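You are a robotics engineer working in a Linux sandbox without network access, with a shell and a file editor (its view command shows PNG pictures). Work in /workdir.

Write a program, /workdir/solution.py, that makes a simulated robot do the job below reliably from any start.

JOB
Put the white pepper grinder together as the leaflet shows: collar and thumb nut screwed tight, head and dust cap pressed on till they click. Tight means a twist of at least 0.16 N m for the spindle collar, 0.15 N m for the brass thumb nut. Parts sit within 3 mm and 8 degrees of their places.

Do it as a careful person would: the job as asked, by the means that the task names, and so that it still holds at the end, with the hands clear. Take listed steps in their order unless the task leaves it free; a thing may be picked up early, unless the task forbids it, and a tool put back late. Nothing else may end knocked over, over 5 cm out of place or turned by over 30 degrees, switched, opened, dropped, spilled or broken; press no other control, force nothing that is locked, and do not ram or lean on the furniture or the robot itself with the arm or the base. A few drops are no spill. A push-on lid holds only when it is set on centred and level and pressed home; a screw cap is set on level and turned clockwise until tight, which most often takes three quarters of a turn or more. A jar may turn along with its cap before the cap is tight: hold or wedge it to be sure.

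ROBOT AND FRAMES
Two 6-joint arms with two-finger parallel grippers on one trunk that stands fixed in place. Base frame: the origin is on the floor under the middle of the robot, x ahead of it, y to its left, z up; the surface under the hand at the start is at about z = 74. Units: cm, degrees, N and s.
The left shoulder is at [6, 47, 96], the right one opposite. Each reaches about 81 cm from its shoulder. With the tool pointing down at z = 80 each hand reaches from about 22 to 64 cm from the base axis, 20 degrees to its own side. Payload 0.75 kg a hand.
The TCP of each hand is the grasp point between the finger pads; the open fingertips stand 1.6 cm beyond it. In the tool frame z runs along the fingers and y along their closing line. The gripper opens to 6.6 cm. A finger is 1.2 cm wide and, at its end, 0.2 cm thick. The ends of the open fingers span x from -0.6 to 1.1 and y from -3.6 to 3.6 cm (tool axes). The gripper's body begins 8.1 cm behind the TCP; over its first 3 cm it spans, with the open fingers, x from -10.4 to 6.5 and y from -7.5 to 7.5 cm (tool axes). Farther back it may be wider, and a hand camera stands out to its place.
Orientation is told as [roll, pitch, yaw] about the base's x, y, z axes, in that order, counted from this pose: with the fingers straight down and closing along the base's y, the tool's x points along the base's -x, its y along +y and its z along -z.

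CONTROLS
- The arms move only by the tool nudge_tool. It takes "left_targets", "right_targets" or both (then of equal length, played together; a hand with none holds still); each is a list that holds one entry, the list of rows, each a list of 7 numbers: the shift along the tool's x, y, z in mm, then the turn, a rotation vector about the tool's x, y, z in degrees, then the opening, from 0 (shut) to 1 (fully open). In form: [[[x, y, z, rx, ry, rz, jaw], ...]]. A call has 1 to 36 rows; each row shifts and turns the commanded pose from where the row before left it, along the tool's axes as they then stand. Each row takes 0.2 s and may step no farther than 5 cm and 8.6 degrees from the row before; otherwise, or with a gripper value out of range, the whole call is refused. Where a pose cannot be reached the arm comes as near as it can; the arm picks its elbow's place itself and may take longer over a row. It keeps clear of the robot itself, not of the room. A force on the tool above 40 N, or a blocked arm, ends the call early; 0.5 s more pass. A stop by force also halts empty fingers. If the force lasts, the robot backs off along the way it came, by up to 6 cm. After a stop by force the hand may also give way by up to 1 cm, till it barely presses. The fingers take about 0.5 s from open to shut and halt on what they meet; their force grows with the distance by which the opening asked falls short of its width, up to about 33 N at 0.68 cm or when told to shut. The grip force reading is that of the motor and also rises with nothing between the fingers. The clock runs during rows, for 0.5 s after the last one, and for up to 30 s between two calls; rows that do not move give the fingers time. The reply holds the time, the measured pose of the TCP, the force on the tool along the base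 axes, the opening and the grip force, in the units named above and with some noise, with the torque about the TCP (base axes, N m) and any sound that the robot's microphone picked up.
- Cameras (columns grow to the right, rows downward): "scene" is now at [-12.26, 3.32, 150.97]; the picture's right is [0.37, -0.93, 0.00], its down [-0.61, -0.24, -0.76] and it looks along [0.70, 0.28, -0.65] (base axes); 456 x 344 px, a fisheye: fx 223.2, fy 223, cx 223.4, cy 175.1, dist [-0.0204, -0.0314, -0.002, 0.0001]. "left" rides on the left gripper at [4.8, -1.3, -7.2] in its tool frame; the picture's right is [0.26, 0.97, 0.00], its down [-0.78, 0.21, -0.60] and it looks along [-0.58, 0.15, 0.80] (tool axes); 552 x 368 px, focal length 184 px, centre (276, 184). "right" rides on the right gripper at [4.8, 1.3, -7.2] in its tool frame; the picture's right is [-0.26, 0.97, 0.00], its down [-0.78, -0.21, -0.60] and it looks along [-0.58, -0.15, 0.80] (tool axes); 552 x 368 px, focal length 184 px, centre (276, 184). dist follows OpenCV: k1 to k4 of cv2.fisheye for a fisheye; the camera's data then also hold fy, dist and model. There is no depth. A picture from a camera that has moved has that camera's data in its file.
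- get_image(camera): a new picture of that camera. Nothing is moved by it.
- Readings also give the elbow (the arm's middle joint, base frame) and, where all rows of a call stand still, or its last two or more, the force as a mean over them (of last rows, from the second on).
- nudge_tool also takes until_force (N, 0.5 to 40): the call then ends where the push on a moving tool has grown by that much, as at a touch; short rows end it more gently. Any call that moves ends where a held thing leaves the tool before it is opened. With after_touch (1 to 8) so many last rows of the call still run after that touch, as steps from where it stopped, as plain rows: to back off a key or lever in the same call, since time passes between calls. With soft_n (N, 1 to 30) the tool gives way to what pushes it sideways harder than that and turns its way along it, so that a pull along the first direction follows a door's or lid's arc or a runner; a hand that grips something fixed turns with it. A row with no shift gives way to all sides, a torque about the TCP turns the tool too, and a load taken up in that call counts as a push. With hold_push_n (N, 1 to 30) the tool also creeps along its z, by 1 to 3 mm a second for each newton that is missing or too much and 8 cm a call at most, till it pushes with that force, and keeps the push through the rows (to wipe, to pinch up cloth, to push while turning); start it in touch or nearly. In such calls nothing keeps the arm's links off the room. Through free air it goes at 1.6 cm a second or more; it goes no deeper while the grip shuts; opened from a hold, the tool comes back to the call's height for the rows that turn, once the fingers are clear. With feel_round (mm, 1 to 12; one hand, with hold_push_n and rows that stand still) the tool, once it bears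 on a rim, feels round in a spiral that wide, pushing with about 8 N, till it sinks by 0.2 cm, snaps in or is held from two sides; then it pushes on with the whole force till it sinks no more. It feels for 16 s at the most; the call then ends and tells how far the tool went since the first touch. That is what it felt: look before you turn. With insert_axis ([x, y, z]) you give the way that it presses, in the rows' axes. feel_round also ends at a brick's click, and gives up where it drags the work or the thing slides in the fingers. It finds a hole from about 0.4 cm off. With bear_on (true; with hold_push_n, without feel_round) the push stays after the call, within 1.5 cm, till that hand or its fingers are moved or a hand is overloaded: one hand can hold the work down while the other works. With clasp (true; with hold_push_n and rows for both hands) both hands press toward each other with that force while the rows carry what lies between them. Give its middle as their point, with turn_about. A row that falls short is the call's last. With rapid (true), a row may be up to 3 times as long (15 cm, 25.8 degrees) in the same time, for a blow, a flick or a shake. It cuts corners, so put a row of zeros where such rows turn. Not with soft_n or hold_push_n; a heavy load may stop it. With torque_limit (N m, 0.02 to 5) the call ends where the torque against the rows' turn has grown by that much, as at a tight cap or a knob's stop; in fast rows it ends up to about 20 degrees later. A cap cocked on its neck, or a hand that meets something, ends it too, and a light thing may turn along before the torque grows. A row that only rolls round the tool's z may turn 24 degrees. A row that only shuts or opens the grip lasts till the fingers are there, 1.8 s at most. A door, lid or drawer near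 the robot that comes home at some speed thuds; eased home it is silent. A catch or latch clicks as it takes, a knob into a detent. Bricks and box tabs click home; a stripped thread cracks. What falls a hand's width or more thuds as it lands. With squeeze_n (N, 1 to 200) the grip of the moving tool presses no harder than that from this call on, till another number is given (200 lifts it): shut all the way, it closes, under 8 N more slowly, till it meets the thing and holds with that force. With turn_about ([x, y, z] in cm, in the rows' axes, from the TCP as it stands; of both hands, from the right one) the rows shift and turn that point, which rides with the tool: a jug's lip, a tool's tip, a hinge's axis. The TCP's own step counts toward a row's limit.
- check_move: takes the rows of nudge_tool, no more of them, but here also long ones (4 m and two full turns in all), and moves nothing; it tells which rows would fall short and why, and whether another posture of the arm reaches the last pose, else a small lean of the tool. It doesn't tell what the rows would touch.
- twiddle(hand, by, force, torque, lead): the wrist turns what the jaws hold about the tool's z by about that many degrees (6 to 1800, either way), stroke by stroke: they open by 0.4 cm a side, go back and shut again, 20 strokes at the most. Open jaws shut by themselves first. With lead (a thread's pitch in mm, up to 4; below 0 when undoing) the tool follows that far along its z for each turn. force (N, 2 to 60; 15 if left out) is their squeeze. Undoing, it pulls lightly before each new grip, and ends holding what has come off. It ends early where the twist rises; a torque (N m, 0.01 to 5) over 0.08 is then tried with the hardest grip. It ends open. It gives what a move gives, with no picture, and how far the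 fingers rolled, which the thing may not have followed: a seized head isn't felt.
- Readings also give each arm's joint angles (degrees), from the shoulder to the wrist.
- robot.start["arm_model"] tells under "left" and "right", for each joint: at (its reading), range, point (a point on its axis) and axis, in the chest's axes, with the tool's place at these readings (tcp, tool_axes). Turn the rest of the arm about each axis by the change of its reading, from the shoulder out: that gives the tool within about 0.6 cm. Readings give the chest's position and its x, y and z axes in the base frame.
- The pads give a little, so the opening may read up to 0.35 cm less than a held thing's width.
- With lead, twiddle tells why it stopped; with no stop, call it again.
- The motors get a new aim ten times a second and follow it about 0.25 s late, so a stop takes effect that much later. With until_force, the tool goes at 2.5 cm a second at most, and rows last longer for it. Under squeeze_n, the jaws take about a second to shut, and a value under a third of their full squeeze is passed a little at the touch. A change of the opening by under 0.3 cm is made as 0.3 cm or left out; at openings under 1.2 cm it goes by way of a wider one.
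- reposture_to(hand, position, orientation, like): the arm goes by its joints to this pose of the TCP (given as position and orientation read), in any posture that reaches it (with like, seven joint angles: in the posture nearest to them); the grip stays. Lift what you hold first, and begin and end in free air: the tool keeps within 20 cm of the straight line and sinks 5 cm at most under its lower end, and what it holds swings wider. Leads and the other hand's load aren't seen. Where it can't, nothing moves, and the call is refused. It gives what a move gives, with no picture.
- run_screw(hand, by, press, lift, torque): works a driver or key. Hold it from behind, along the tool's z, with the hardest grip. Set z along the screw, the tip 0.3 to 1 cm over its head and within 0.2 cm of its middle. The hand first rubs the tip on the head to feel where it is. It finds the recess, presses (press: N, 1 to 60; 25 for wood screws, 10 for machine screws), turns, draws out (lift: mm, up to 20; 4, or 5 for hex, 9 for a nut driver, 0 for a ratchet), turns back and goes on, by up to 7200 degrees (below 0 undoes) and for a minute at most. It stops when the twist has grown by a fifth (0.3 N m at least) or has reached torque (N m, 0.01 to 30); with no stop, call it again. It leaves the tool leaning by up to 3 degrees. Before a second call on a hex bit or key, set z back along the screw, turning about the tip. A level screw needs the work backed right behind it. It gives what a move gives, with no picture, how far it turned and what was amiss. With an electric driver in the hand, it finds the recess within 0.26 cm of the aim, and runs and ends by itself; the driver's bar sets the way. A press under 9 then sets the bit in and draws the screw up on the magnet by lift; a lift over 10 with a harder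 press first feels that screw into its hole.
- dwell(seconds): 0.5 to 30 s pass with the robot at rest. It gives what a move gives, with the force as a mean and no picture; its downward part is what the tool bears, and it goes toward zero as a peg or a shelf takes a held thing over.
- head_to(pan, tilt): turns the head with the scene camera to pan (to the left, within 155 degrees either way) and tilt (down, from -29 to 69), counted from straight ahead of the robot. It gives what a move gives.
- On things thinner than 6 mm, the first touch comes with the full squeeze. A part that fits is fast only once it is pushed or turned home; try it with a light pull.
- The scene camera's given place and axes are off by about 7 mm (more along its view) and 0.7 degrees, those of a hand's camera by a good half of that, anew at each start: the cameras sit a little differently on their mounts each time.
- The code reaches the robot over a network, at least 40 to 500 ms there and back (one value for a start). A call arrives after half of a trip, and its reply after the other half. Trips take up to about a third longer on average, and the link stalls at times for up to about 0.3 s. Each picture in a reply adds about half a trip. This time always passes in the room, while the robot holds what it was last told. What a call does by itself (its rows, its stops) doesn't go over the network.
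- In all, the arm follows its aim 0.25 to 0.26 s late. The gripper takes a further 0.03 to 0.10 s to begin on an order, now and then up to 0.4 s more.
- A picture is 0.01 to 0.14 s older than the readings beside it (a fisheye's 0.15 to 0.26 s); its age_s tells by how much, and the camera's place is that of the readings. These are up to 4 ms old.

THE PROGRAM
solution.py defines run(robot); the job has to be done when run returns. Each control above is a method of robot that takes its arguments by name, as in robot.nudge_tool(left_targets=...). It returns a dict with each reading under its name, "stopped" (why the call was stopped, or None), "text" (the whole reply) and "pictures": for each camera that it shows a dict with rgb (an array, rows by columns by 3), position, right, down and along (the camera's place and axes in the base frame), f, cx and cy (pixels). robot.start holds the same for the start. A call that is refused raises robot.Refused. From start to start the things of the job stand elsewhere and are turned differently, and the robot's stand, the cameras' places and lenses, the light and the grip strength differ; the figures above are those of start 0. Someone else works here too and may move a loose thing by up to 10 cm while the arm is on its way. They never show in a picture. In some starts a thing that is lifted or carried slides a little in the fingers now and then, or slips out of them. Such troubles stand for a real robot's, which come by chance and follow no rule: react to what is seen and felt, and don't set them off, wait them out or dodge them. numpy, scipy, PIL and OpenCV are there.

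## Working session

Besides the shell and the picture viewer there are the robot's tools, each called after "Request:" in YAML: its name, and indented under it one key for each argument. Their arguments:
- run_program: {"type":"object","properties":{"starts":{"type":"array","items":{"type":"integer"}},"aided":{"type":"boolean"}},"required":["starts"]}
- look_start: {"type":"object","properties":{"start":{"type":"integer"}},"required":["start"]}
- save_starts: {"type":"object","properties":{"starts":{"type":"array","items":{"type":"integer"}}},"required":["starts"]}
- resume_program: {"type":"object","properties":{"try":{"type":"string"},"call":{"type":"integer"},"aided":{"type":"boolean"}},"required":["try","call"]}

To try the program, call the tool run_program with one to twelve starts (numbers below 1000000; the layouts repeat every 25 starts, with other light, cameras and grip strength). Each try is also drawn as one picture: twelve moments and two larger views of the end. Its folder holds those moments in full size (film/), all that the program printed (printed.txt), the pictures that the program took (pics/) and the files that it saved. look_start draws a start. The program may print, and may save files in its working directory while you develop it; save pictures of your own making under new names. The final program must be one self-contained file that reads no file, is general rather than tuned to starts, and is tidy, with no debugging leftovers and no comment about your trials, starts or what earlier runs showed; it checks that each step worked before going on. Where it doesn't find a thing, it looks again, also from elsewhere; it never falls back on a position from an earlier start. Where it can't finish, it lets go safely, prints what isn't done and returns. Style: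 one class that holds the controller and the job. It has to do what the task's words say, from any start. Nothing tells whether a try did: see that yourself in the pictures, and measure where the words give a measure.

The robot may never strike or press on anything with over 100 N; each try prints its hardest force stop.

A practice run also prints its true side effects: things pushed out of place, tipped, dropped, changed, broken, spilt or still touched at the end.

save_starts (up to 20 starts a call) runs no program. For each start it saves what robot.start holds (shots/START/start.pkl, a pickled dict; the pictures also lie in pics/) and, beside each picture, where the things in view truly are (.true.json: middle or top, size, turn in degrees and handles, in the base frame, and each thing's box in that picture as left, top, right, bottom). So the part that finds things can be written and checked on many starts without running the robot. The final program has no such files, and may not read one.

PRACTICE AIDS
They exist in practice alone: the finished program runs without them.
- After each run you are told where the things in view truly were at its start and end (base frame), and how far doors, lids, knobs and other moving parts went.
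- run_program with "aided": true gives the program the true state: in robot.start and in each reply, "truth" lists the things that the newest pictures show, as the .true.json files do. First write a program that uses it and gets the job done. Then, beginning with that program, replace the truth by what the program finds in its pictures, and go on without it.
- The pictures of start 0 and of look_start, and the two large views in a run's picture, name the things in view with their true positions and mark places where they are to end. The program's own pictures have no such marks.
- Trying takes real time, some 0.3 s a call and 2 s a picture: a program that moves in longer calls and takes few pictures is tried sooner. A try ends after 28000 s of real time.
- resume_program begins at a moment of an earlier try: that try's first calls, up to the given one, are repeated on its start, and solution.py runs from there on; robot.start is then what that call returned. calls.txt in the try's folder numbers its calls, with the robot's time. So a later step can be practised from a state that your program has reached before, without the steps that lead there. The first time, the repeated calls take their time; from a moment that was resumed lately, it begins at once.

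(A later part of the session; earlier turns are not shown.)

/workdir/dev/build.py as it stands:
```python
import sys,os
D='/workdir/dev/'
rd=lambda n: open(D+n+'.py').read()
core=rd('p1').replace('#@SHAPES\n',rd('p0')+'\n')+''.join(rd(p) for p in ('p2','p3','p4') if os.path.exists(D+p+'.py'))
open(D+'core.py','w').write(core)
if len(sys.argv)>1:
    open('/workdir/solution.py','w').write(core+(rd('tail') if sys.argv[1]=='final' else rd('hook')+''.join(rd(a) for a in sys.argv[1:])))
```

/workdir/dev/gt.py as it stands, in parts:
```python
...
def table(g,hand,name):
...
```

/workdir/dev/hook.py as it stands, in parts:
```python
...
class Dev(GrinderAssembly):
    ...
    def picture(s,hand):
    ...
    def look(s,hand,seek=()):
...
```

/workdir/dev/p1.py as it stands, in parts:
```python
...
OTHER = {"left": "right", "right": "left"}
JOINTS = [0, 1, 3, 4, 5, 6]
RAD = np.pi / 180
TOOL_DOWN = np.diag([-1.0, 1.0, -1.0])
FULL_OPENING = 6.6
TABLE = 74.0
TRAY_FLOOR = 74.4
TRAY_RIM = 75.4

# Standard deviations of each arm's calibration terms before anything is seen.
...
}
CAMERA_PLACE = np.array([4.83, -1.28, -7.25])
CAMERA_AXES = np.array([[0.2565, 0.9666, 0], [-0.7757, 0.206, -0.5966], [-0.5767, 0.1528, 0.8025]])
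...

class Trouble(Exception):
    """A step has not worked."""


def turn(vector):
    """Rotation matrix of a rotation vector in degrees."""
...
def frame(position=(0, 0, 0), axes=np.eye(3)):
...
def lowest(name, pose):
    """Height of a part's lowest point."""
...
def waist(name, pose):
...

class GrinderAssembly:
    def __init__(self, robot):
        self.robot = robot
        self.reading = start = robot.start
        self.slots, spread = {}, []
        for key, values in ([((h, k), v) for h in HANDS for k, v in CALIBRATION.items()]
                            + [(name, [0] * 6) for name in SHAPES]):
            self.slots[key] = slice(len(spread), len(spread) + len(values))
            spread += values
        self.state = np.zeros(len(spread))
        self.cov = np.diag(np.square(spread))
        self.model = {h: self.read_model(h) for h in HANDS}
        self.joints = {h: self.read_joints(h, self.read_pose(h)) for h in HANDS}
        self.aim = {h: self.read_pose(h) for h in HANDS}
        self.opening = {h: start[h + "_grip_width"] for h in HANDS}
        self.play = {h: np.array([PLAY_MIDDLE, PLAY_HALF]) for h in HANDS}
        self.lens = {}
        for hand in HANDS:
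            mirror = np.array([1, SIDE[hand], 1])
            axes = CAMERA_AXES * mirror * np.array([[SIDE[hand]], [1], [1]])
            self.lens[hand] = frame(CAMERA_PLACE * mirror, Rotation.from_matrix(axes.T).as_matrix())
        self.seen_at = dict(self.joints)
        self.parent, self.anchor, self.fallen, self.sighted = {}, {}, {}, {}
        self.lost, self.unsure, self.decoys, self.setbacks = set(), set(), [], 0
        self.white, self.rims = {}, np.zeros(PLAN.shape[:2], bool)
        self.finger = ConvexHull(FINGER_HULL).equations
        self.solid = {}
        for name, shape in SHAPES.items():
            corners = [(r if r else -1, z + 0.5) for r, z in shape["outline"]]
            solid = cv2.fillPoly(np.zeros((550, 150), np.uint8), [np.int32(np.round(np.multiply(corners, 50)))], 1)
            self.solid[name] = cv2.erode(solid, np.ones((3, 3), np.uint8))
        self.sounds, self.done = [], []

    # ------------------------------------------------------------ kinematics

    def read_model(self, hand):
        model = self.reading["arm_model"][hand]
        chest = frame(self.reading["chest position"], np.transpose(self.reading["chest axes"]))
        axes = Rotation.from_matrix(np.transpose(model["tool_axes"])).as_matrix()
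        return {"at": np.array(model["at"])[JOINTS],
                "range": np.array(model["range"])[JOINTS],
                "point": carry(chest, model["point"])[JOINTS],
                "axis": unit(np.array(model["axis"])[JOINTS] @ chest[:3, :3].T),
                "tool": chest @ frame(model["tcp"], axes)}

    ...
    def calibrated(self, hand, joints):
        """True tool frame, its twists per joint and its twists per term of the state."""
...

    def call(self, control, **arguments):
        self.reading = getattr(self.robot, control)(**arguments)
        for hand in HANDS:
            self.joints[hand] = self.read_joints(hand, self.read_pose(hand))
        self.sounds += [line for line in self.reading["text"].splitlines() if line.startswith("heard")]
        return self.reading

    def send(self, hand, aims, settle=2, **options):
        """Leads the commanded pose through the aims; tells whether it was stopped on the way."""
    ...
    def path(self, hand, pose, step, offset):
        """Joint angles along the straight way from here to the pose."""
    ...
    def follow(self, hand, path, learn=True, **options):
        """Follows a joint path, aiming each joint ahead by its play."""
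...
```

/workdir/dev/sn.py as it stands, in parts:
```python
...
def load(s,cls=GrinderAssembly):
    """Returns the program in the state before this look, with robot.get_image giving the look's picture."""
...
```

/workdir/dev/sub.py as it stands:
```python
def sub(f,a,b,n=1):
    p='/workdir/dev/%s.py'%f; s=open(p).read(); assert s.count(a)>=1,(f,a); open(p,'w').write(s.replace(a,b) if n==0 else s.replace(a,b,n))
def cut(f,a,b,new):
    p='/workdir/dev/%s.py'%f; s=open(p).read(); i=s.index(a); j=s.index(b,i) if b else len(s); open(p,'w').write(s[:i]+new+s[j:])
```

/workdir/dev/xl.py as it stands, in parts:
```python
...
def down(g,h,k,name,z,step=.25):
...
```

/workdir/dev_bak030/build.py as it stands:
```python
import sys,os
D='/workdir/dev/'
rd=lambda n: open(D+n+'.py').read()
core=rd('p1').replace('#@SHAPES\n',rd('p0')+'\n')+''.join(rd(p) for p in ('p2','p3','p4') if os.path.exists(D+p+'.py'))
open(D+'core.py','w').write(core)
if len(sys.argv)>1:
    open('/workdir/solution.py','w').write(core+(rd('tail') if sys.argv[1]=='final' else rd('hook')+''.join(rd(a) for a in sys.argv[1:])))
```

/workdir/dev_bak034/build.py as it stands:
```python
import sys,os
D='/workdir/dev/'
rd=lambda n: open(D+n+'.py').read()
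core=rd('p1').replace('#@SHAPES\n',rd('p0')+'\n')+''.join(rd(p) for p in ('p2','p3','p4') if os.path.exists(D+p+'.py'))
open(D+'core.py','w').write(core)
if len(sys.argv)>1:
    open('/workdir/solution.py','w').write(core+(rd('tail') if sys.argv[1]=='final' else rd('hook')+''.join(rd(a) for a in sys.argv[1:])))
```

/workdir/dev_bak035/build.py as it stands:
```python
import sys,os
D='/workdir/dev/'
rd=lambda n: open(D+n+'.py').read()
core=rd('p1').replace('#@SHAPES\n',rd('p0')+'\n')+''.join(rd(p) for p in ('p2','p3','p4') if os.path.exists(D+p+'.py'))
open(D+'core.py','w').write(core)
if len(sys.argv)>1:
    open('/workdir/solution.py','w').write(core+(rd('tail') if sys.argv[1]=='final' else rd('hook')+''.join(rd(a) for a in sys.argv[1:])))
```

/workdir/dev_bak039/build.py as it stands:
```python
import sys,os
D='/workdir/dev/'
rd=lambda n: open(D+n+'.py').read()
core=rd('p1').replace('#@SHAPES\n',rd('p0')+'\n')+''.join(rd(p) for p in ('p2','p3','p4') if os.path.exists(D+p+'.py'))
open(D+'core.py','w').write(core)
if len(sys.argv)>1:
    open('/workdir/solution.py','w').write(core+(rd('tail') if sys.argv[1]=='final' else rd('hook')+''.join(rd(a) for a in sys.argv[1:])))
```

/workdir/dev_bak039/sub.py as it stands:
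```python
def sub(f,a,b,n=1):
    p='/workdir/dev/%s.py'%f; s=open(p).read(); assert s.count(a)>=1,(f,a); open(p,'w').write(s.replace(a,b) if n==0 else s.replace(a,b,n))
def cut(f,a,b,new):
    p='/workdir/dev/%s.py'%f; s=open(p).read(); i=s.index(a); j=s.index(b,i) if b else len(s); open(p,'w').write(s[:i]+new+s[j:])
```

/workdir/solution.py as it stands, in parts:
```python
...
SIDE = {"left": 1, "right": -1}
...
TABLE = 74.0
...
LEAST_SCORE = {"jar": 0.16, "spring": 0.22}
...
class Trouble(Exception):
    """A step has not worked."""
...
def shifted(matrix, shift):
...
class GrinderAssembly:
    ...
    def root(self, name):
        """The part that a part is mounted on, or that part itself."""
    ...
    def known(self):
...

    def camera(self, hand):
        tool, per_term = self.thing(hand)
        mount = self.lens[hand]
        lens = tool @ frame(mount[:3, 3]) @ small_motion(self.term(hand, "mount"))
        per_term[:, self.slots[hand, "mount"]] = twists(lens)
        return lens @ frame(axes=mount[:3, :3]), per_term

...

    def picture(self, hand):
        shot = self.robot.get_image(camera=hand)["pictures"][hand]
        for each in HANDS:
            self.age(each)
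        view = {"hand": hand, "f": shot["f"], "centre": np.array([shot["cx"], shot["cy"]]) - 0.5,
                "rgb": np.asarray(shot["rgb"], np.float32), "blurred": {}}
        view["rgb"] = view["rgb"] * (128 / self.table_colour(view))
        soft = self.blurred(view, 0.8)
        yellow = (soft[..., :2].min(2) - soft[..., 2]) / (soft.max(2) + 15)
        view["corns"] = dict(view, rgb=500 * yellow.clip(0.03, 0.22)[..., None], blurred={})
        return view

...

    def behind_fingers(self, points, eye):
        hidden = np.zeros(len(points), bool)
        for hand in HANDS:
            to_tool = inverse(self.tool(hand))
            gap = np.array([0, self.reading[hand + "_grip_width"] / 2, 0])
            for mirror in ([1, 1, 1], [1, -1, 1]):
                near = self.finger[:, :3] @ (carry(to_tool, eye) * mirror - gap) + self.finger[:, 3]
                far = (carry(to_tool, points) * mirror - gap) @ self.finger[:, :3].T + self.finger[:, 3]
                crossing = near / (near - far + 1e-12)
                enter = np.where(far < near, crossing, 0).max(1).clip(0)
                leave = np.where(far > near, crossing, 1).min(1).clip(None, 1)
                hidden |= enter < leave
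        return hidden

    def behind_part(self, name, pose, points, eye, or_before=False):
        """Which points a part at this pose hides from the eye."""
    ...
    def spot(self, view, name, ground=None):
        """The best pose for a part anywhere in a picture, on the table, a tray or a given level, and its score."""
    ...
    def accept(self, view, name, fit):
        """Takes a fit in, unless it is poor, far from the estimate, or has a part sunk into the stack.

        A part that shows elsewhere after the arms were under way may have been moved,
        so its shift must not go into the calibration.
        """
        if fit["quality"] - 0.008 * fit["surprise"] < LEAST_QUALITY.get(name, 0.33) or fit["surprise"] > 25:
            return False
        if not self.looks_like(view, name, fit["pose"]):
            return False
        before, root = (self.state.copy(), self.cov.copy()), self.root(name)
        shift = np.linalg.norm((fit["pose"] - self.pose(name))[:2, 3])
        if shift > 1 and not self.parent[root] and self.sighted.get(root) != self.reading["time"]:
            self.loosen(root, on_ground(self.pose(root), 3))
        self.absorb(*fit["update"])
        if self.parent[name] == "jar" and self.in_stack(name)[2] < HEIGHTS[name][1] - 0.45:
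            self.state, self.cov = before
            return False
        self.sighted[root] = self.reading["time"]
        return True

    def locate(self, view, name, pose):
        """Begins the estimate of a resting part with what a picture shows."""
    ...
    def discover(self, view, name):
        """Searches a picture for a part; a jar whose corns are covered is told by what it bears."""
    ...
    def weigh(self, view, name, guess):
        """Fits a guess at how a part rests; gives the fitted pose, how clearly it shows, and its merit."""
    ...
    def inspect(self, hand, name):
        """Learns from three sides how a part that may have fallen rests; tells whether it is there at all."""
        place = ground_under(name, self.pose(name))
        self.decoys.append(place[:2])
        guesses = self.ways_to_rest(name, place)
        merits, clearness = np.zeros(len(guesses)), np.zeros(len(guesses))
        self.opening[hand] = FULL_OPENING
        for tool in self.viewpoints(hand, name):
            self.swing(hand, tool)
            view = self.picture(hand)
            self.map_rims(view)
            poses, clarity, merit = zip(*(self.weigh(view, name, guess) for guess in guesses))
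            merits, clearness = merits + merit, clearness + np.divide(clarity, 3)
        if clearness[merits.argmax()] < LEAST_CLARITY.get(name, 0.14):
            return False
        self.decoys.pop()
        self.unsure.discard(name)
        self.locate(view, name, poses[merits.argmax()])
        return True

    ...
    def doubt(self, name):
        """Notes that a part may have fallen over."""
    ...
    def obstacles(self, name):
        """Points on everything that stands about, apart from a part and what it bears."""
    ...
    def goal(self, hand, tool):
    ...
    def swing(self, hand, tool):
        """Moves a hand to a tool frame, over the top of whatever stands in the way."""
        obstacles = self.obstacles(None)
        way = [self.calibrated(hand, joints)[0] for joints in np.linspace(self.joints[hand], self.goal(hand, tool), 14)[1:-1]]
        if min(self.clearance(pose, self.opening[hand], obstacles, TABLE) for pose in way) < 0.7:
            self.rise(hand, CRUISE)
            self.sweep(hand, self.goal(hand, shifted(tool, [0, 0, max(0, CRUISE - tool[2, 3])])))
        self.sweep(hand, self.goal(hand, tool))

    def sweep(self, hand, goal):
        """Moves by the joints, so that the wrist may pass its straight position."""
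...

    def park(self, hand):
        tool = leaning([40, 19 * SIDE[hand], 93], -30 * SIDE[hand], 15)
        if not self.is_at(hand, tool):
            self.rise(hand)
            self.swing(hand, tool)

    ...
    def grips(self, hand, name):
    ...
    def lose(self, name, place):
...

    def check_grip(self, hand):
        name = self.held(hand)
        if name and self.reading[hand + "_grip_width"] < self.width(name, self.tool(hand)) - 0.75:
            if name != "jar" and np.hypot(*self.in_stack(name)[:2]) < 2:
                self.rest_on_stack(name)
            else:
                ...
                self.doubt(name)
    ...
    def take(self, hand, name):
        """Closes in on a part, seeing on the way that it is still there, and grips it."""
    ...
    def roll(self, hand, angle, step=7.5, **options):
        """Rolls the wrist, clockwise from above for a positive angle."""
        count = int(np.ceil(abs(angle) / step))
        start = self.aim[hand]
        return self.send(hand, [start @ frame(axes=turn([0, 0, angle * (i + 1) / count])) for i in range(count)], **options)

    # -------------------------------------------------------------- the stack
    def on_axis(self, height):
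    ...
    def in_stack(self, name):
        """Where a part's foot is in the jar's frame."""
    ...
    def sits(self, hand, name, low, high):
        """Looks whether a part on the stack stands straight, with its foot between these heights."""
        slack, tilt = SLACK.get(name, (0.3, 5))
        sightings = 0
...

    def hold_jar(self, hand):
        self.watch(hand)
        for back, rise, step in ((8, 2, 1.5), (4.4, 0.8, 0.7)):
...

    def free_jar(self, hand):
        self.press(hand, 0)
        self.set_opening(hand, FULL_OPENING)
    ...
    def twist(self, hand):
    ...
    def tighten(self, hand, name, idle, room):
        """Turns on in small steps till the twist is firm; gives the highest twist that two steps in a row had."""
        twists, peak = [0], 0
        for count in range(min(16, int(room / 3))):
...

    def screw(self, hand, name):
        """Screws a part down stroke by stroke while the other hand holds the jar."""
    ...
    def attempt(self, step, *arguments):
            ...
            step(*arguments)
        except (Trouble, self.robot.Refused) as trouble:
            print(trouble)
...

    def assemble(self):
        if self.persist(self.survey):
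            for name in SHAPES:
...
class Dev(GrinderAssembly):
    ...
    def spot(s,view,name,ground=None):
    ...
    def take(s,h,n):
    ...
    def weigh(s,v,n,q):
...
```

```bash
cd /workdir; awk -F'[c ]' '{n=$2+0} n>=76 && n<=160' runs/045_start326/trace.txt | cut -c1-230; echo; awk -F'[c ]' '{n=$2+0} n>=80 && n<=123' runs/045_start329/trace.txt | cut -c1-230
```

```text
c76 take left collar True 4.86 33.3 [51.99 17.35 74.42] (array([52.1, 17. , 74.4]), 0)
c79 look right v21 !collar 0.36/3/-0.05 jar 0.39/1/0.00
c81 look left v22 collar 0.40/1/0.56 ring 0.72/0/0.79 cone 0.83/0/0.60 jar 0.21/8/0.00 spring 0.51/0/0.26
c82 look right v23 collar 0.54/11/0.27 jar 0.40/1/0.00
c84 look right v24 collar 0.35/9/0.30 jar 0.32/1/0.00
c85 look left v25 collar 0.38/0/0.47 !jar 0.05/0/0.00
c86 look right v26 collar 0.41/6/0.28 jar 0.39/1/0.00
c88 look left v27 collar 0.37/1/0.46 !jar 0.05/0/0.00
c89 look right v28 !collar 0.25/1/0.21 jar 0.34/1/0.00
c89 aligned collar [-0.05 -0.   10.17] (array([ 0.3,  1.7, 10.2]), 0, 'jar', array([33.3, -0.5, 74. ]), 0)
c90 lower collar to 8.97 [ 0.   -0.15  9.53] [-3.2, 6.7, 9.0]
c91 lower collar to 8.77 [ 0.08 -0.3   9.51] [-2.8, 4.6, 7.7]
c92 look left v29 collar 0.36/0/0.46 !jar 0.05/0/0.00
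c93 look right v30 collar 0.38/2/0.26 jar 0.36/0/0.00
c96 look right v31 collar 0.37/5/0.30 jar 0.36/0/0.00
c97 look left v32 collar 0.37/0/0.46 !jar 0.03/0/0.00
c98 look right v33 collar 0.35/4/0.31 jar 0.33/1/0.00
c101 look left v34 collar 0.36/1/0.46 !jar 0.05/1/0.00
c102 look right v35 !collar 0.32/4/0.15 jar 0.40/1/0.00
c102 aligned collar [ 0.01 -0.02 10.14] (array([ 0.3,  1.6, 10.3]), 1, 'jar', array([33.3, -0.5, 74. ]), 0)
c103 lower collar to 8.96 [ 0.03 -0.2   9.57] [0.1, 0.3, 9.0]
c104 lower collar to 8.76 [ 0.1  -0.32  9.55] [0.2, -0.9, 12.5]
c105 look left v36 collar 0.37/0/0.46 !jar 0.05/0/0.00
c106 look right v37 collar 0.37/1/0.28 jar 0.36/0/0.00
c109 look right v38 collar 0.33/3/0.30 jar 0.43/1/0.00
c110 look left v39 collar 0.39/0/0.47 !jar 0.05/0/0.00
c111 look right v40 collar 0.39/3/0.33 jar 0.41/0/0.00
c113 look left v41 collar 0.36/1/0.47 !jar 0.04/0/0.00
c114 look right v42 !collar 0.31/1/0.16 jar 0.32/0/0.00
c114 aligned collar [-0.01  0.02 10.2 ] (array([ 0.2,  1.6, 10.3]), 1, 'jar', array([33.3, -0.5, 74. ]), 0)
c115 lower collar to 8.96 [ 0.05 -0.09  9.52] [-5.4, 10.2, 7.2]
c116 lower collar to 8.76 [ 0.1  -0.28  9.5 ] [-6.6, 10.4, 5.1]
c117 look left v43 collar 0.36/0/0.47 !jar 0.03/1/0.00
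c118 look right v44 collar 0.34/1/0.28 jar 0.35/0/0.00
c122 look left v45 !collar 0.23/2/0.23
c123 look right v46 !collar 0.26/10/0.15 !jar 0.39/2/0.00
c125 look left v47 !collar 0.30/14/0.20 !jar 0.05/0/0.00
c126 look right v48 !collar 0.29/5/0.08 !jar 0.34/1/0.00
c128 look left v49 collar 0.31/5/0.37 !jar 0.01/0/0.00
c129 look right v50 !collar 0.24/8/0.12 !jar 0.38/0/0.00
c131 look left v51 !collar 0.39/8/0.39 !jar 0.00/0/0.00
c132 look right v52 !collar 0.38/6/0.19 !jar 0.39/0/0.00
c132 sits collar False (8.28, 9.1) [-0.08 -0.13  8.23] tilt 5 (array([ 2.4,  8.1, -2.9]), 116, 'jar', array([33.3, -0.6, 74. ]), 0)
c133 look right v53 !collar 0.37/6/0.20 !jar 0.41/0/0.00
c134 look right v54 !collar 0.33/6/0.24 !jar 0.34/0/0.00
c135 look right v55 !collar 0.34/6/0.23 !jar 0.35/0/0.00
c135 TROUBLE in fit ('collar',)
c144 === FIT collar
c146 spot collar 0.08 [36.38  6.37 74.  ] (array([35.7,  7.5, 71.1]), 116)
c146 spot collar 0.05 [31.99  7.76 82.23] (array([35.7,  7.5, 71.1]), 116)
c146 look left v56 
c148 spot collar 0.13 [35.81  6.4  74.  ] (array([35.7,  7.5, 71.1]), 116)
c148 spot collar 0.06 [30.9   9.45 82.23] (array([35.7,  7.5, 71.1]), 116)
c148 look left v57 
c151 spot collar 0.03 [36.54  4.62 74.  ] (array([35.7,  7.5, 71.1]), 116)
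c151 spot collar 0.00 False (array([35.7,  7.5, 71.1]), 116)
c151 look right v58 
c154 spot collar 0.10 [36.44  5.12 74.  ] (array([35.7,  7.5, 71.1]), 116)
c154 spot collar 0.05 [33.56 11.59 82.23] (array([35.7,  7.5, 71.1]), 116)
c154 look left v59 spring 0.48/0/0.20
c157 spot collar 0.05 [33.98 -1.73 74.  ] (array([35.7,  7.5, 71.1]), 116)
c157 spot collar 0.02 [32.82 -7.43 82.23] (array([35.7,  7.5, 71.1]), 116)
c157 look right v60 head 0.63/1/0.68
c160 spot collar 0.00 False (array([35.7,  7.5, 71.1]), 116)
c160 spot collar 0.00 False (array([35.7,  7.5, 71.1]), 116)
c160 look left v61 ring 0.79/0/0.75 cone 0.79/0/0.73

c81 look right v21 !collar 0.29/1/0.00 jar 0.31/0/0.00
c83 look left v22 collar 0.45/1/0.55 ring 0.85/0/0.81 cone 0.83/0/0.60 !jar 0.10/2/0.00 spring 0.58/0/0.21
c84 look right v23 !collar 0.39/1/0.14 jar 0.34/0/0.00
c85 SHIFT left jar 1.9 17
c85 look left v24 collar 0.46/0/0.57 ring 0.79/5/0.82 cone 0.84/3/0.61 jar 0.47/17/0.00 spring 0.52/1/0.18
c86 look right v25 !collar 0.35/1/0.16 jar 0.19/3/0.00
c88 look right v26 collar 0.33/5/0.22 jar 0.17/0/0.00
c89 look left v27 collar 0.45/0/0.51 jar 0.14/0/0.00
c90 look right v28 collar 0.35/0/0.21 jar 0.21/0/0.00
c92 look left v29 collar 0.45/0/0.53 !jar 0.12/0/0.00
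c93 look right v30 !collar 0.20/3/0.15 jar 0.20/0/0.00
c93 aligned collar [ 0.04 -0.   10.27] (array([-0.1,  0.2, 10.2]), 0, 'jar', array([33.2,  0.3, 74. ]), 0)
c94 lower collar to 8.95 [ 0.09 -0.04  9.09] [2.1, -1.8, 8.6]
c98 look left v31 collar 0.58/0/0.66
c99 look right v32 !collar 0.23/1/0.14 !jar 0.11/2/0.00
c99 sits collar True (8.28, 9.1) [0.   0.   9.15] tilt 0 (array([0. , 0. , 9.1]), 0, 'jar', array([33.1,  0.4, 74. ]), 0)
c104 look right v33 !collar 0.19/5/0.02 head 0.43/0/0.71 !jar 0.15/7/0.00
c105 SHIFT right collar 1.7 14
c105 look right v34 collar 0.54/14/0.52 head 0.43/0/0.71 jar 0.45/1/0.00
c108 look right v35 collar 0.52/1/0.44 jar 0.32/0/0.00
c110 look right v36 collar 0.47/2/0.27 jar 0.34/3/0.00
c112 look right v37 collar 0.52/1/0.45 jar 0.40/1/0.00
c115 stroke collar [ 0.07 -0.    9.13] (array([0. , 0. , 9.1]), 0, 'jar', array([33.1,  0.5, 74. ]), 0) -132.0
c118 look left v38 !collar 0.10/6/-0.03 !jar 0.03/0/0.00
c118 stroke collar [ 0.07 -0.    9.13] (array([-0.1,  0.1,  9.1]), 1, 'jar', array([33. ,  0.6, 74. ]), 1) -129.0
c122 TROUBLE in fit ('collar',)
```

```bash
cd /workdir; cp -r dev dev_bak045; cat > /tmp/e.py <<'E'
from sub import sub,cut
sub('p3','''        stack = [seen for name, seen in found.items() if self.root(name) == "jar"]
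''','''        stack = [seen for name, seen in found.items() if name == "jar" or name in self.done]
''')
sub('p3','The jar counts as seen if two parts of the stack are.','The jar counts as seen if two finished parts of the stack are.')
cut('p3','    def discover(self, view, name):','    def weigh(','''    def discover(self, view, name):
        """Searches a picture for a part; a jar whose corns are covered is told by what it bears."""
        for mark in [part for part in ("head", "collar") if self.parent.get(part) == name] + [name]:
            rise = 0 if mark == name else self.in_stack(mark)[2]
            score, pose = self.spot(view, mark, TABLE + rise if name == "jar" else None)
            if score > (0.15 if name in self.unsure else LEAST_SCORE.get(name, 0.27)):
                self.locate(view, name, shifted(pose, [0, 0, -rise]))
                return True
        return False

''')
sub('p4','''        if not self.take(hand, name):
            raise Trouble(f"the {name} cannot be taken off again")
''','''        if not self.take(hand, name):
            self.miss_on_stack(hand, name)
''')
sub('p4','''        if not sightings:
            self.lose(name, self.on_axis(0) + [5, 5 * SIDE[hand], 0])
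            self.doubt(name)
            raise Trouble(f"the {name} is not on the grinder")
        return False
''','''        if not sightings:
            self.miss_on_stack(hand, name)
        return False

    def miss_on_stack(self, hand, name):
        """Ends a step whose part seems to have fallen off, so that it is looked for on the table."""
        self.lose(name, self.on_axis(0) + [5, 5 * SIDE[hand], 0])
        self.doubt(name)
        raise Trouble(f"the {name} is not on the grinder")
''')
E
PYTHONPATH=$PYTHONPATH:/workdir/dev python /tmp/e.py; python dev/build.py final; cat dev/tail.py; wc -l solution.py; awk 'length>120' solution.py | wc -l; awk 'length>120 {print FNR": "length}' solution.py | tr '\n' ' '; cat > /tmp/unused.py <<'E'
import ast,re
src=open('/workdir/solution.py').read(); t=ast.parse(src)
names=[n.name for n in ast.walk(t) if isinstance(n,(ast.FunctionDef,ast.ClassDef))]+[x.id for n in t.body if isinstance(n,ast.Assign) for x in n.targets if isinstance(x,ast.Name)]
print('\nunused',[n for n in names if len(re.findall(r'\b'+n+r'\b',src))<2])
attrs={n.attr for n in ast.walk(t) if isinstance(n,ast.Attribute) and isinstance(n.value,ast.Name) and n.value.id=='self'}
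print('attrs once',[a for a in attrs if len(re.findall(r'self\.'+a+r'\b',src))<2 and a not in names])
for f in ast.walk(t):
    if isinstance(f,ast.FunctionDef):
        st={n.id for n in ast.walk(f) if isinstance(n,ast.Name) and isinstance(n.ctx,ast.Store)}|{a.arg for a in f.args.args}
        ld={n.id for n in ast.walk(f) if isinstance(n,ast.Name) and isinstance(n.ctx,ast.Load)}
        if st-ld-{'_','self'}: print('unused local',f.name,st-ld-{'_','self'})
        g=(st&set(names))
        if g: print('shadow',f.name,g)
print('no doc',[f.name for f in ast.walk(t) if isinstance(f,ast.FunctionDef) and not ast.get_docstring(f) and f.end_lineno-f.lineno>3])
E
python /tmp/unused.py
```

```text
def run(robot):
    GrinderAssembly(robot).assemble()
1802 solution.py
18
43: 129 44: 132 46: 138 48: 166 49: 125 50: 145 52: 164 53: 145 66: 126 115: 137 588: 125 631: 124 642: 121 944: 123 1095: 121 1140: 126 1443: 124 1685: 125 
unused ['__init__']
attrs once []
shadow lowest {'pose'}
shadow waist {'pose'}
shadow ground_under {'pose'}
shadow resting {'pose'}
shadow tilt_and_yaw {'pose'}
shadow level {'pose'}
shadow lying {'pose'}
shadow on_ground {'pose'}
shadow yaw_and_lean {'tool'}
shadow read_joints {'pose'}
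shadow joints_for {'pose', 'tool'}
shadow calibrated {'tool'}
shadow solve {'pose', 'tool'}
shadow reposture {'pose'}
shadow path {'path', 'pose'}
shadow follow {'path', 'held'}
shadow move {'pose'}
shadow set_opening {'width'}
shadow thing {'pose', 'tool'}
shadow footing {'pose'}
shadow camera {'tool', 'mount'}
shadow assume {'pose'}
shadow table_colour {'camera'}
shadow behind_part {'pose'}
shadow occluders {'pose'}
shadow visible {'pose', 'camera'}
shadow edges {'rise', 'pose'}
shadow edge_offsets {'refine'}
shadow best_match {'root'}
shadow relation {'pose', 'camera'}
shadow calibrate_mount {'width'}
shadow measure {'pose'}
shadow measure_resting {'fit'}
shadow agreement {'pose'}
shadow hollow {'pose'}
shadow plan_view {'camera'}
shadow blobs {'pose', 'camera', 'likeness'}
shadow values_at {'pose'}
shadow colour_match {'pose', 'camera', 'likeness'}
shadow spot {'pose', 'likeness'}
shadow look {'fit'}
shadow looks_like {'pose'}
shadow accept {'root', 'fit'}
shadow locate {'pose', 'fit'}
shadow discover {'rise', 'pose'}
shadow weigh {'pose', 'agreement'}
shadow viewpoints {'obstacles', 'swing', 'tool'}
shadow inspect {'tool'}
shadow overview {'tool'}
shadow grip_frame {'pose'}
shadow clearance {'tool'}
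shadow posture {'heading', 'pose', 'tool'}
shadow goal {'tool'}
shadow swing {'obstacles', 'pose', 'tool'}
shadow sweep {'goal'}
shadow rise {'tool'}
shadow is_at {'tool'}
shadow park {'tool'}
shadow tumble {'goal'}
shadow grip_options {'swing', 'heading', 'pose'}
shadow room {'obstacles', 'pose', 'tool'}
shadow choose_grip {'pose', 'tool', 'obstacles', 'room', 'swing'}
shadow before_grip {'tool'}
shadow by_ends {'tool'}
shadow width {'tool'}
shadow hold {'tool'}
shadow bring {'pose'}
shadow route {'goal', 'swing'}
shadow transport {'obstacles', 'room', 'goal', 'tool'}
shadow lower {'pose'}
shadow free_spot {'obstacles', 'tool'}
shadow touch_down {'path'}
shadow turn_over {'goal', 'tool'}
shadow press {'path', 'tool'}
shadow draw_up {'tool'}
shadow hover {'swing'}
shadow sits {'swing'}
shadow hold_jar {'rise'}
shadow screwing_frame {'rise'}
shadow tighten {'room', 'twists'}
shadow screw {'room'}
shadow clear_hand {'tool'}
shadow room {'tool'}
no doc ['__init__', 'read_model', 'call', 'camera', 'picture', 'blurred', 'behind_fingers', 'goal', 'park', 'check_grip', 'hold_jar', 'free_jar', 'assemble']
```

```bash
cd /workdir; awk 'length>120 && FNR>60 {print FNR": "$0}' solution.py
```

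```text
66: BODY_BOXES = [((-3.5, -7.5, -13), (3.8, 7.5, -8.1)), ((-10.4, -2.5, -14), (0, 2.5, -8.1)), ((0, -3.2, -11), (6.5, 3.2, -6.2)),
115: SECOND_LOOKS = [(None, [0, 0, 0.1, 0, 0, 0]), (25, [0, 0, 0.4, 2, 2, 0]), (-25, [0.1, 0.1, 0.8, 3, 3, 0]), (0, [0.3, 0.3, 1.5, 8, 8, 0])]
588:             balanced = colours / self.white.setdefault(hand, np.median(colours[bright >= np.percentile(bright, 70)], axis=0))
631:             poses.update({other: motion @ self.pose(other) for other in self.parent if self.root(other) == self.root(name)})
642:                 seen[seen] = ~self.behind_part(other, place, points[seen], camera[:3, 3], outline_only and other == name)
944:         distance = {name: np.linalg.norm(self.pose(name)[:3, 3] - eye) for name in self.known() if name not in self.unsure}
1095:         point[2] = max(point[2], lowest(name, pose) + tips + behind * np.cos(lean * RAD) + 0.5 * abs(np.sin(lean * RAD)))
1140:         way = [self.calibrated(hand, joints)[0] for joints in np.linspace(self.joints[hand], self.goal(hand, tool), 14)[1:-1]]
1443:         return self.send(hand, [start @ frame(axes=turn([0, 0, angle * (i + 1) / count])) for i in range(count)], **options)
1685:                 if seating or self.roll(hand, stroke, step=6, torque_limit=0.12) or self.twist(hand) > np.median(idle) + 0.1:
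```

```bash
cd /workdir; python - <<'E'
import sys; sys.path.insert(0,'dev')
old={}; exec(open('dev/p1.py').read().split('#@SHAPES')[0]+open('dev/p0.py').read(),old)
import pickle; pickle.dump({k:v for k,v in old.items() if k.isupper()},open('/tmp/consts.pkl','wb'))
E
cat > dev/p0.py <<'E'
# The finger on the tool's +y side, with y counted from its inner face: the corners of
# its hull, and the edges that its camera sees, each with a count of points.
FINGER_HULL = [(0.92, 0.0, 1.62), (-0.15, -0.03, 1.58), (0.92, 0.2, 1.65), (-0.15, 0.25, 1.6),
               (2.1, 0.53, -3.9), (2.15, 2.9, -3.9), (-2.2, 0.5, -4.0), (-2.2, 3.0, -4.0),
               (2.1, 0.8, -8.0), (2.1, 3.2, -8.0), (-3.0, 0.8, -8.0), (-3.0, 3.2, -8.0)]
FINGER_EDGES = [((0.9, 0.02, 1.55), (-0.067, 0.002, 1.482), 5),
                ((-0.067, 0.002, 1.482), (-2.066, 0.546, -4.0), 20),
                ((0.863, 0.154, 1.6), (1.611, 1.683, -2.0), 14)]
# Boxes that enclose a finger and the rest of the hand, in tool axes.
FINGER_BOXES = [((-0.6, 0, 0), (1.1, 0.9, 1.6)), ((-1.4, 0, -2), (1.8, 1.9, 0)), ((-3, 0, -8.1), (3.8, 3.2, -2))]
BODY_BOXES = [((-3.5, -7.5, -13), (3.8, 7.5, -8.1)), ((-10.4, -2.5, -14), (0, 2.5, -8.1)),
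              ((0, -3.2, -11), (6.5, 3.2, -6.2)), ((-3.5, -3.5, -24), (3.5, 3.5, -13))]
# The middle of the pads along the tool's x, and their end along its z.
PAD_MIDDLE = 0.35
FINGERTIP = 1.6

# Heights over the floor, and the places that the hands work at.
TABLE = 74.0
TRAY_FLOOR = 74.4
TRAY_RIM = 75.4
CRUISE = 94.0
WORK_SPOT = np.array([33.0, 0.0, TABLE])
ROBOT_FRONT = np.mgrid[17.5:18, -60:60:1.5, 76:85:2].reshape(3, -1).T
PLAN = np.moveaxis(np.mgrid[21:76:0.3, -60:60:0.3], 0, -1)
# For the left hand, and mirrored for the right: where to set a part down, and where to look.
FREE_SPOTS = [(33, 19), (32, 24), (30, 15), (30, 29), (27, 21), (36, 15)]
SEARCH_PLACES = [(55, 24), (54, 4), (60, 34), (40, 18), (30, 6), (66, 12), (27, 24), (42, 38), (62, 50), (26, 44)]
# Height, lean and distance of a hand that looks for the stack, and of one that watches it.
LOOKOUT = (20, 20, 15)
WATCH = (12.5, 60, 10)

# The parts in the leaflet's order. Each is a body of revolution with an outline of (radius, height).
# rings: the corners that show as circles; sides: the corners at which a side that shows begins;
# patch: radius and height of its patch of colour; grain: size of its texture.
SHAPES = {
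    "jar": dict(
        outline=[(0, 0.42), (2.17, 0.42), (2.24, 7.7), (0, 7.7)],
        rings=[1, 2], sides=[1], patch=(2.5, 5.5), grain=0.13),
    "collar": dict(
        outline=[(0, 0), (2.5, 0), (2.51, 1.92), (2.0, 1.98), (2.03, 2.63), (1.12, 2.72), (1.16, 2.97),
                 (0.27, 3.0), (0.27, 6.7), (0, 6.7)],
        rings=[1, 2, 4, 6, 8], sides=[1, 3, 7], patch=(2.5, 1.5)),
    "spring": dict(
        outline=[(0.5, 0.02), (0.59, 0.02), (0.59, 0.95), (0.5, 0.95)],
        coils=[(0.46, 0.05), (0.6, 0.28), (0.6, 0.5), (0.6, 0.72), (0.46, 0.92)],
        rings=[1, 2], sides=[1], patch=(0.65, 0.5), grain=0.06),
    "cone": dict(
        outline=[(0.43, 0), (0.85, 0), (1.1, 0.75), (1.08, 1.6), (0.31, 1.6), (0.31, 0.5), (0.43, 0.5)],
        rings=[0, 1, 3, 4], sides=[1, 2], patch=(1.1, 1.0)),
    "ring": dict(
        outline=[(1.32, 0), (1.75, 0), (1.75, 2.2), (1.32, 2.2)],
        rings=[0, 1, 2, 3], sides=[1], patch=(1.75, 1.1)),
    "head": dict(
        outline=[(2.18, 0), (2.48, 0), (2.52, 2.52), (2.27, 2.6), (2.2, 3.55), (1.33, 3.58), (1.33, 3.2), (2.0, 3.2)],
        rings=[0, 1, 2, 4, 5], sides=[1, 3], patch=(2.5, 1.9)),
    "nut": dict(
        outline=[(0.34, 0.03), (1.22, 0.03), (1.23, 1.13), (0.9, 1.52), (0, 1.52), (0, 1.1), (0.34, 1.1)],
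        rings=[0, 1, 2, 3], sides=[1], patch=(1.2, 0.8)),
    "cap": dict(
        outline=[(2.41, 0), (2.6, 0), (2.6, 3.02), (0, 3.02), (0, 2.85), (2.41, 2.85)],
        rings=[0, 1, 2, 5], sides=[1], patch=(2.6, 1.8)),
}
# The tilts at which a part can lie once it has fallen over.
TILTS = {"jar": (), "collar": (90, 115), "spring": (90,), "cone": (73, 90, 180), "ring": (90,),
         "head": (90, 180), "nut": (90, 180), "cap": (90, 180)}

# Parts that are easy to tell are sought first. The least marks of a sighting follow.
SEARCH_ORDER = ("head", "nut", "collar", "jar", "ring", "cone", "cap", "spring")
LEAST_SCORE = dict.fromkeys(SHAPES, 0.27) | {"jar": 0.16, "spring": 0.22}
LEAST_QUALITY = dict.fromkeys(SHAPES, 0.33) | {"jar": 0.13, "collar": 0.25, "spring": 0.26}
LEAST_CLARITY = dict.fromkeys(SHAPES, 0.14) | {"spring": 0.08}
LEAST_AGREEMENT = 0.18
LEAST_CORNS = 0.18

# Width at the grip, least height of the fingertips over the part's lowest point, how far
# behind the tips the part's axis crosses the pads, and the height of its waist.
GRIPS = {"jar": (5.0, 4.6, 1.2, 5.0), "collar": (5.0, 0.4, 0.6, 1.0), "spring": (1.3, 0.2, 0.4, 0.5),
         "cone": (2.2, 0.4, 0.6, 1.0), "ring": (3.5, 0.4, 0.6, 1.1), "head": (5.0, 0.5, 0.7, 1.3),
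         "nut": (2.4, 0.25, 0.4, 0.6), "cap": (5.2, 0.6, 0.7, 1.5)}
# Leans of the hand by preference: for a small part, for the jar, and for a part to be turned over.
LEANS = (20, 25, 30, 12, 38, 0, 46, -15, -30)
JAR_LEANS = (45, 52, 40, 60, 68, 76)
TUMBLE_LEANS = (46, -38, 30, -20, 15, 0)
FLAT_ENDED = ("cone", "nut")
# Spread of a slide in the fingers.
SLIDE = np.array([0.15, 0.02, 0.15, 0.7, 3.0, 0])

# Heights of a part's foot over the jar's: where it comes to rest by itself, and where it is home.
HEIGHTS = {"collar": (9.1, 8.28), "spring": (11.35, 11.35), "cone": (12.45, 12.45), "ring": (11.15, 11.15),
           "head": (10.8, 10.28), "nut": (14.58, 13.98), "cap": (13.1, 12.88)}
# Heights of the edges that a part's foot has to pass on its way down.
SPINDLE_TOP = 15.0
ENTRIES = {"collar": [9.75], "spring": [SPINDLE_TOP], "cone": [SPINDLE_TOP], "ring": [SPINDLE_TOP],
           "head": [SPINDLE_TOP, 10.95], "nut": [SPINDLE_TOP], "cap": [15.55, 13.9]}
# How far a part on the stack may seem off in height, and tilted.
SLACK = dict.fromkeys(SHAPES, (0.3, 5)) | {"spring": (0.7, 18), "cone": (0.35, 8), "ring": (0.35, 6), "head": (0.3, 2.3)}
# Swing of the hand for each look at a part on the stack, and how much more may be amiss by then.
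SECOND_LOOKS = [(None, [0, 0, 0.1, 0, 0, 0]), (25, [0, 0, 0.4, 2, 2, 0]),
                (-25, [0.1, 0.1, 0.8, 3, 3, 0]), (0, [0.3, 0.3, 1.5, 8, 8, 0])]
# Opening of the fingers that press a snap fit home from above.
SNAP_FITS = {"head": 3.3, "cap": 2.6}
# Degrees of one stroke of the wrist, and of all strokes at the most.
THREADS = {"collar": (140, 1300), "nut": (290, 3400)}
# A thread is tight at the firm twist, or when three strokes have reached the least one.
FIRM_TWIST = 0.27
LEAST_TWIST = 0.17
# Seconds after which no new step is begun.
PATIENCE = 3600
E
cat > /tmp/e.py <<'E'
from sub import sub,cut
sub('p1','''TABLE = 74.0
TRAY_FLOOR = 74.4
TRAY_RIM = 75.4
''','')
sub('p1','JOINTS = [0, 1, 3, 4, 5, 6]\n','JOINTS = [0, 1, 3, 4, 5, 6]  # of the seven readings, those that move\n')
sub('p1','CAMERA_PLACE = np','# The left camera in its tool frame; the right one is its mirror image.\nCAMERA_PLACE = np')
sub('p1','''class Trouble(Exception):
    """A step has not worked."""


''','')
for f in ('p1','p3','p4'): sub(f,'Trouble(','RuntimeError(',0)
sub('p4','except (Trouble, self.robot.Refused) as trouble','except (RuntimeError, ValueError, self.robot.Refused) as trouble')
sub('p3','LEAST_QUALITY.get(name, 0.33)','LEAST_QUALITY[name]')
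sub('p3','LEAST_SCORE.get(name, 0.27)','LEAST_SCORE[name]')
sub('p3','LEAST_CLARITY.get(name, 0.14)','LEAST_CLARITY[name]')
sub('p4','SLACK.get(name, (0.3, 5))','SLACK[name]')
sub('p0','''SLACK = dict.fromkeys(SHAPES, (0.3, 5)) | {"spring": (0.7, 18), "cone": (0.35, 8), "ring": (0.35, 6), "head": (0.3, 2.3)}''',
'''SLACK = {"collar": (0.3, 5), "spring": (0.7, 18), "cone": (0.35, 8), "ring": (0.35, 6),
         "head": (0.3, 2.3), "nut": (0.3, 5), "cap": (0.3, 5)}''')
sub('p2','''            balanced = colours / self.white.setdefault(hand, np.median(colours[bright >= np.percentile(bright, 70)], axis=0))
''','''            first_guess = np.median(colours[bright >= np.percentile(bright, 70)], axis=0)
            balanced = colours / self.white.setdefault(hand, first_guess)
''')
sub('p2','''            poses.update({other: motion @ self.pose(other) for other in self.parent if self.root(other) == self.root(name)})
''','''            stack = [other for other in self.parent if self.root(other) == self.root(name)]
            poses.update({other: motion @ self.pose(other) for other in stack})
''')
sub('p2','''                seen[seen] = ~self.behind_part(other, place, points[seen], camera[:3, 3], outline_only and other == name)
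''','''                or_before = outline_only and other == name
                seen[seen] = ~self.behind_part(other, place, points[seen], camera[:3, 3], or_before)
''')
sub('p3','''        distance = {name: np.linalg.norm(self.pose(name)[:3, 3] - eye) for name in self.known() if name not in self.unsure}
''','''        distance = {name: np.linalg.norm(self.pose(name)[:3, 3] - eye)
                    for name in self.known() if name not in self.unsure}
''')
sub('p3','''        point[2] = max(point[2], lowest(name, pose) + tips + behind * np.cos(lean * RAD) + 0.5 * abs(np.sin(lean * RAD)))
''','''        pad_drop = behind * np.cos(lean * RAD) + 0.5 * abs(np.sin(lean * RAD))
        point[2] = max(point[2], lowest(name, pose) + tips + pad_drop)
''')
sub('p3','''        obstacles = self.obstacles(None)
        way = [self.calibrated(hand, joints)[0] for joints in np.linspace(self.joints[hand], self.goal(hand, tool), 14)[1:-1]]
''','''        obstacles, goal = self.obstacles(None), self.goal(hand, tool)
        way = [self.calibrated(hand, joints)[0] for joints in np.linspace(self.joints[hand], goal, 14)[1:-1]]
''')
sub('p3','''        self.sweep(hand, self.goal(hand, tool))

    def sweep''','''        self.sweep(hand, goal)

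    def sweep''')
sub('p3','''        start = self.aim[hand]
        return self.send(hand, [start @ frame(axes=turn([0, 0, angle * (i + 1) / count])) for i in range(count)], **options)
''','''        aims = [self.aim[hand] @ frame(axes=turn([0, 0, angle * (i + 1) / count])) for i in range(count)]
        return self.send(hand, aims, **options)
''')
sub('p4','''                if seating or self.roll(hand, stroke, step=6, torque_limit=0.12) or self.twist(hand) > np.median(idle) + 0.1:
''','''                stopped = seating or self.roll(hand, stroke, step=6, torque_limit=0.12)
                if stopped or self.twist(hand) > np.median(idle) + 0.1:
''')
cut('p4','        twists, peak = [0], 0','    def screw(','''        felt, peak = [0], 0
        for count in range(min(16, int(room / 3))):
            self.roll(hand, 3)
            if not self.grips(hand, name):
                break
            felt.append(self.twist(hand) - idle)
            peak = max(peak, min(felt[-2:]))
            if peak > FIRM_TWIST or (count > 4 and max(felt[-4:]) < 0.06):
                break
        return peak

''')
sub('p1','''class GrinderAssembly:
    def __init__(self, robot):
        self.robot = robot
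        self.reading = start = robot.start
        self.slots''','''class GrinderAssembly:
    """The controller of both arms, and the job. A step that fails raises RuntimeError."""

    def __init__(self, robot):
        self.robot = robot
        self.reading = start = robot.start
        self.sounds, self.done = [], []

        # The filter's state: the calibration of each arm, and a small motion of each part.
        self.slots''')
sub('p1','''        self.cov = np.diag(np.square(spread))
        self.model''','''        self.cov = np.diag(np.square(spread))

        # The arms and their cameras.
        self.model''')
sub('p1','''        self.parent, self.anchor, self.fallen, self.sighted = {}, {}, {}, {}
        self.lost, self.unsure, self.decoys, self.setbacks = set(), set(), [], 0
        self.white, self.rims = {}, np.zeros(PLAN.shape[:2], bool)
        self.finger = ConvexHull(FINGER_HULL).equations
        self.solid = {}
''','''        self.white = {}
        self.finger = ConvexHull(FINGER_HULL).equations

        # A part is anchored to its parent: a hand, the jar or, with None, the table.
        # The place of a lost part is not known; an unsure one may have fallen over.
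        self.parent, self.anchor, self.fallen, self.sighted = {}, {}, {}, {}
        self.lost, self.unsure, self.decoys, self.setbacks = set(), set(), [], 0
        self.rims = np.zeros(PLAN.shape[:2], bool)
        self.solid = {}
''')
sub('p1','''np.ones((3, 3), np.uint8))
        self.sounds, self.done = [], []
''','''np.ones((3, 3), np.uint8))
''')
doc={('p1','    def read_model(self, hand):\n'):'The axes of an arm\'s joints and its tool frame, in the base frame.',
('p1','    def call(self, control, **arguments):\n'):'Runs a control of the robot, and keeps its readings and what was heard.',
('p2','    def camera(self, hand):\n'):'Frame of a hand\'s camera, and its twists per term of the state.',
('p2','    def picture(self, hand):\n'):'A colour-balanced picture with its lens data, and a copy that shows only the peppercorns.',
('p2','    def behind_fingers(self, points, eye):\n'):'Which points the fingers of either hand hide from the eye.',
('p3','    def check_grip(self, hand):\n'):'Ends the step if the fingers have closed on nothing where a part was.',
('p4','    def hold_jar(self, hand):\n'):'Grips the jar from the side and presses it lightly onto the table.',
('p4','    def free_jar(self, hand):\n'):'Lets the jar go and draws back to watch it.',
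('p4','    def assemble(self):\n'):'Does the steps in their order as far as they work, clears the hands and reports.',
('p3','    def park(self, hand):\n'):'Takes a hand out of the way, to its own side.'}
for (f,a),d in doc.items(): sub(f,a,a+'        """'+d+'"""\n')
E
PYTHONPATH=$PYTHONPATH:/workdir/dev python /tmp/e.py; python dev/build.py final; awk 'length>120 {print FNR": "$0}' solution.py; python /tmp/unused.py | grep -v ^shadow; python --version; python - <<'E'
import pickle,numpy as np
old=pickle.load(open('/tmp/consts.pkl','rb')); new={}; exec(open('/workdir/solution.py').read(),new)
for k,v in old.items():
    w=new[k]
    same=np.array_equal(v,w) if isinstance(v,np.ndarray) else v==w
    if not same: print(k,v,w)
print([k for k in new if k.isupper() and k not in old])
E
grep -n "Trouble" solution.py dev/hook.py; sed -n 1,45p solution.py
```

```text
unused ['__init__']
attrs once []
no doc ['__init__', 'blurred', 'goal']
Python 3.13.15
LEAST_SCORE {'jar': 0.16, 'spring': 0.22} {'jar': 0.16, 'collar': 0.27, 'spring': 0.22, 'cone': 0.27, 'ring': 0.27, 'head': 0.27, 'nut': 0.27, 'cap': 0.27}
LEAST_CLARITY {'spring': 0.08} {'jar': 0.14, 'collar': 0.14, 'spring': 0.08, 'cone': 0.14, 'ring': 0.14, 'head': 0.14, 'nut': 0.14, 'cap': 0.14}
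LEAST_QUALITY {'jar': 0.13, 'collar': 0.25, 'spring': 0.26} {'jar': 0.13, 'collar': 0.25, 'spring': 0.26, 'cone': 0.33, 'ring': 0.33, 'head': 0.33, 'nut': 0.33, 'cap': 0.33}
SLACK {'spring': (0.7, 18), 'cone': (0.35, 8), 'ring': (0.35, 6), 'head': (0.3, 2.3)} {'collar': (0.3, 5), 'spring': (0.7, 18), 'cone': (0.35, 8), 'ring': (0.35, 6), 'head': (0.3, 2.3), 'nut': (0.3, 5), 'cap': (0.3, 5)}
[]
"""Assembles the pepper grinder: jar, collar, spring, cone, ring, head, nut, cap.

Units are cm, degrees, N and N m. Frames are 4 x 4 matrices. The arms' readings
are a few degrees off, so one Kalman filter holds the calibration of both arms and
cameras together with the places of all parts; it is fed with the edges that the
hand cameras see.
"""
import cv2
import numpy as np
from scipy.spatial import ConvexHull
from scipy.spatial.transform import Rotation

HANDS = ("left", "right")
SIDE = {"left": 1, "right": -1}
OTHER = {"left": "right", "right": "left"}
JOINTS = [0, 1, 3, 4, 5, 6]  # of the seven readings, those that move
RAD = np.pi / 180
TOOL_DOWN = np.diag([-1.0, 1.0, -1.0])
FULL_OPENING = 6.6

# Standard deviations of each arm's calibration terms before anything is seen.
CALIBRATION = {
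    "base": [0.6, 0.6, 0.6, 0.4, 0.4, 0.4],
    "joint": [0.5, 0.5, 0.5, 2.5, 2.5, 2.5],
    "sag": [0.4, 0.4, 0.6],
    "local": [0.08, 0.08, 0.08, 0.2, 0.2, 0.2],
    "mount": [0.5, 0.5, 0.5, 0.45, 0.45, 0.45],
}
# The left camera in its tool frame; the right one is its mirror image.
CAMERA_PLACE = np.array([4.83, -1.28, -7.25])
CAMERA_AXES = np.array([[0.2565, 0.9666, 0], [-0.7757, 0.206, -0.5966], [-0.5767, 0.1528, 0.8025]])

# A joint rests at its aim + middle -/+ half, by the way it came.
PLAY_MIDDLE = [0, 1.4, 0.35, 0, 0.1, 0]
PLAY_HALF = [0.12, 1.22, 0.47, 0.15, 0.25, 0.12]
STIFFNESS = np.array([0.6, 3.0, 2.6, 0.15, 0.45, 0.15])  # N m a degree

# The finger on the tool's +y side, with y counted from its inner face: the corners of
# its hull, and the edges that its camera sees, each with a count of points.
FINGER_HULL = [(0.92, 0.0, 1.62), (-0.15, -0.03, 1.58), (0.92, 0.2, 1.65), (-0.15, 0.25, 1.6),
               (2.1, 0.53, -3.9), (2.15, 2.9, -3.9), (-2.2, 0.5, -4.0), (-2.2, 3.0, -4.0),
               (2.1, 0.8, -8.0), (2.1, 3.2, -8.0), (-3.0, 0.8, -8.0), (-3.0, 3.2, -8.0)]
FINGER_EDGES = [((0.9, 0.02, 1.55), (-0.067, 0.002, 1.482), 5),
                ((-0.067, 0.002, 1.482), (-2.066, 0.546, -4.0), 20),
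                ((0.863, 0.154, 1.6), (1.611, 1.683, -2.0), 14)]
```

```bash
cd /workdir; python dev/build.py full; python -c "import ast;ast.parse(open('solution.py').read())"
```

```text
(no output)
```

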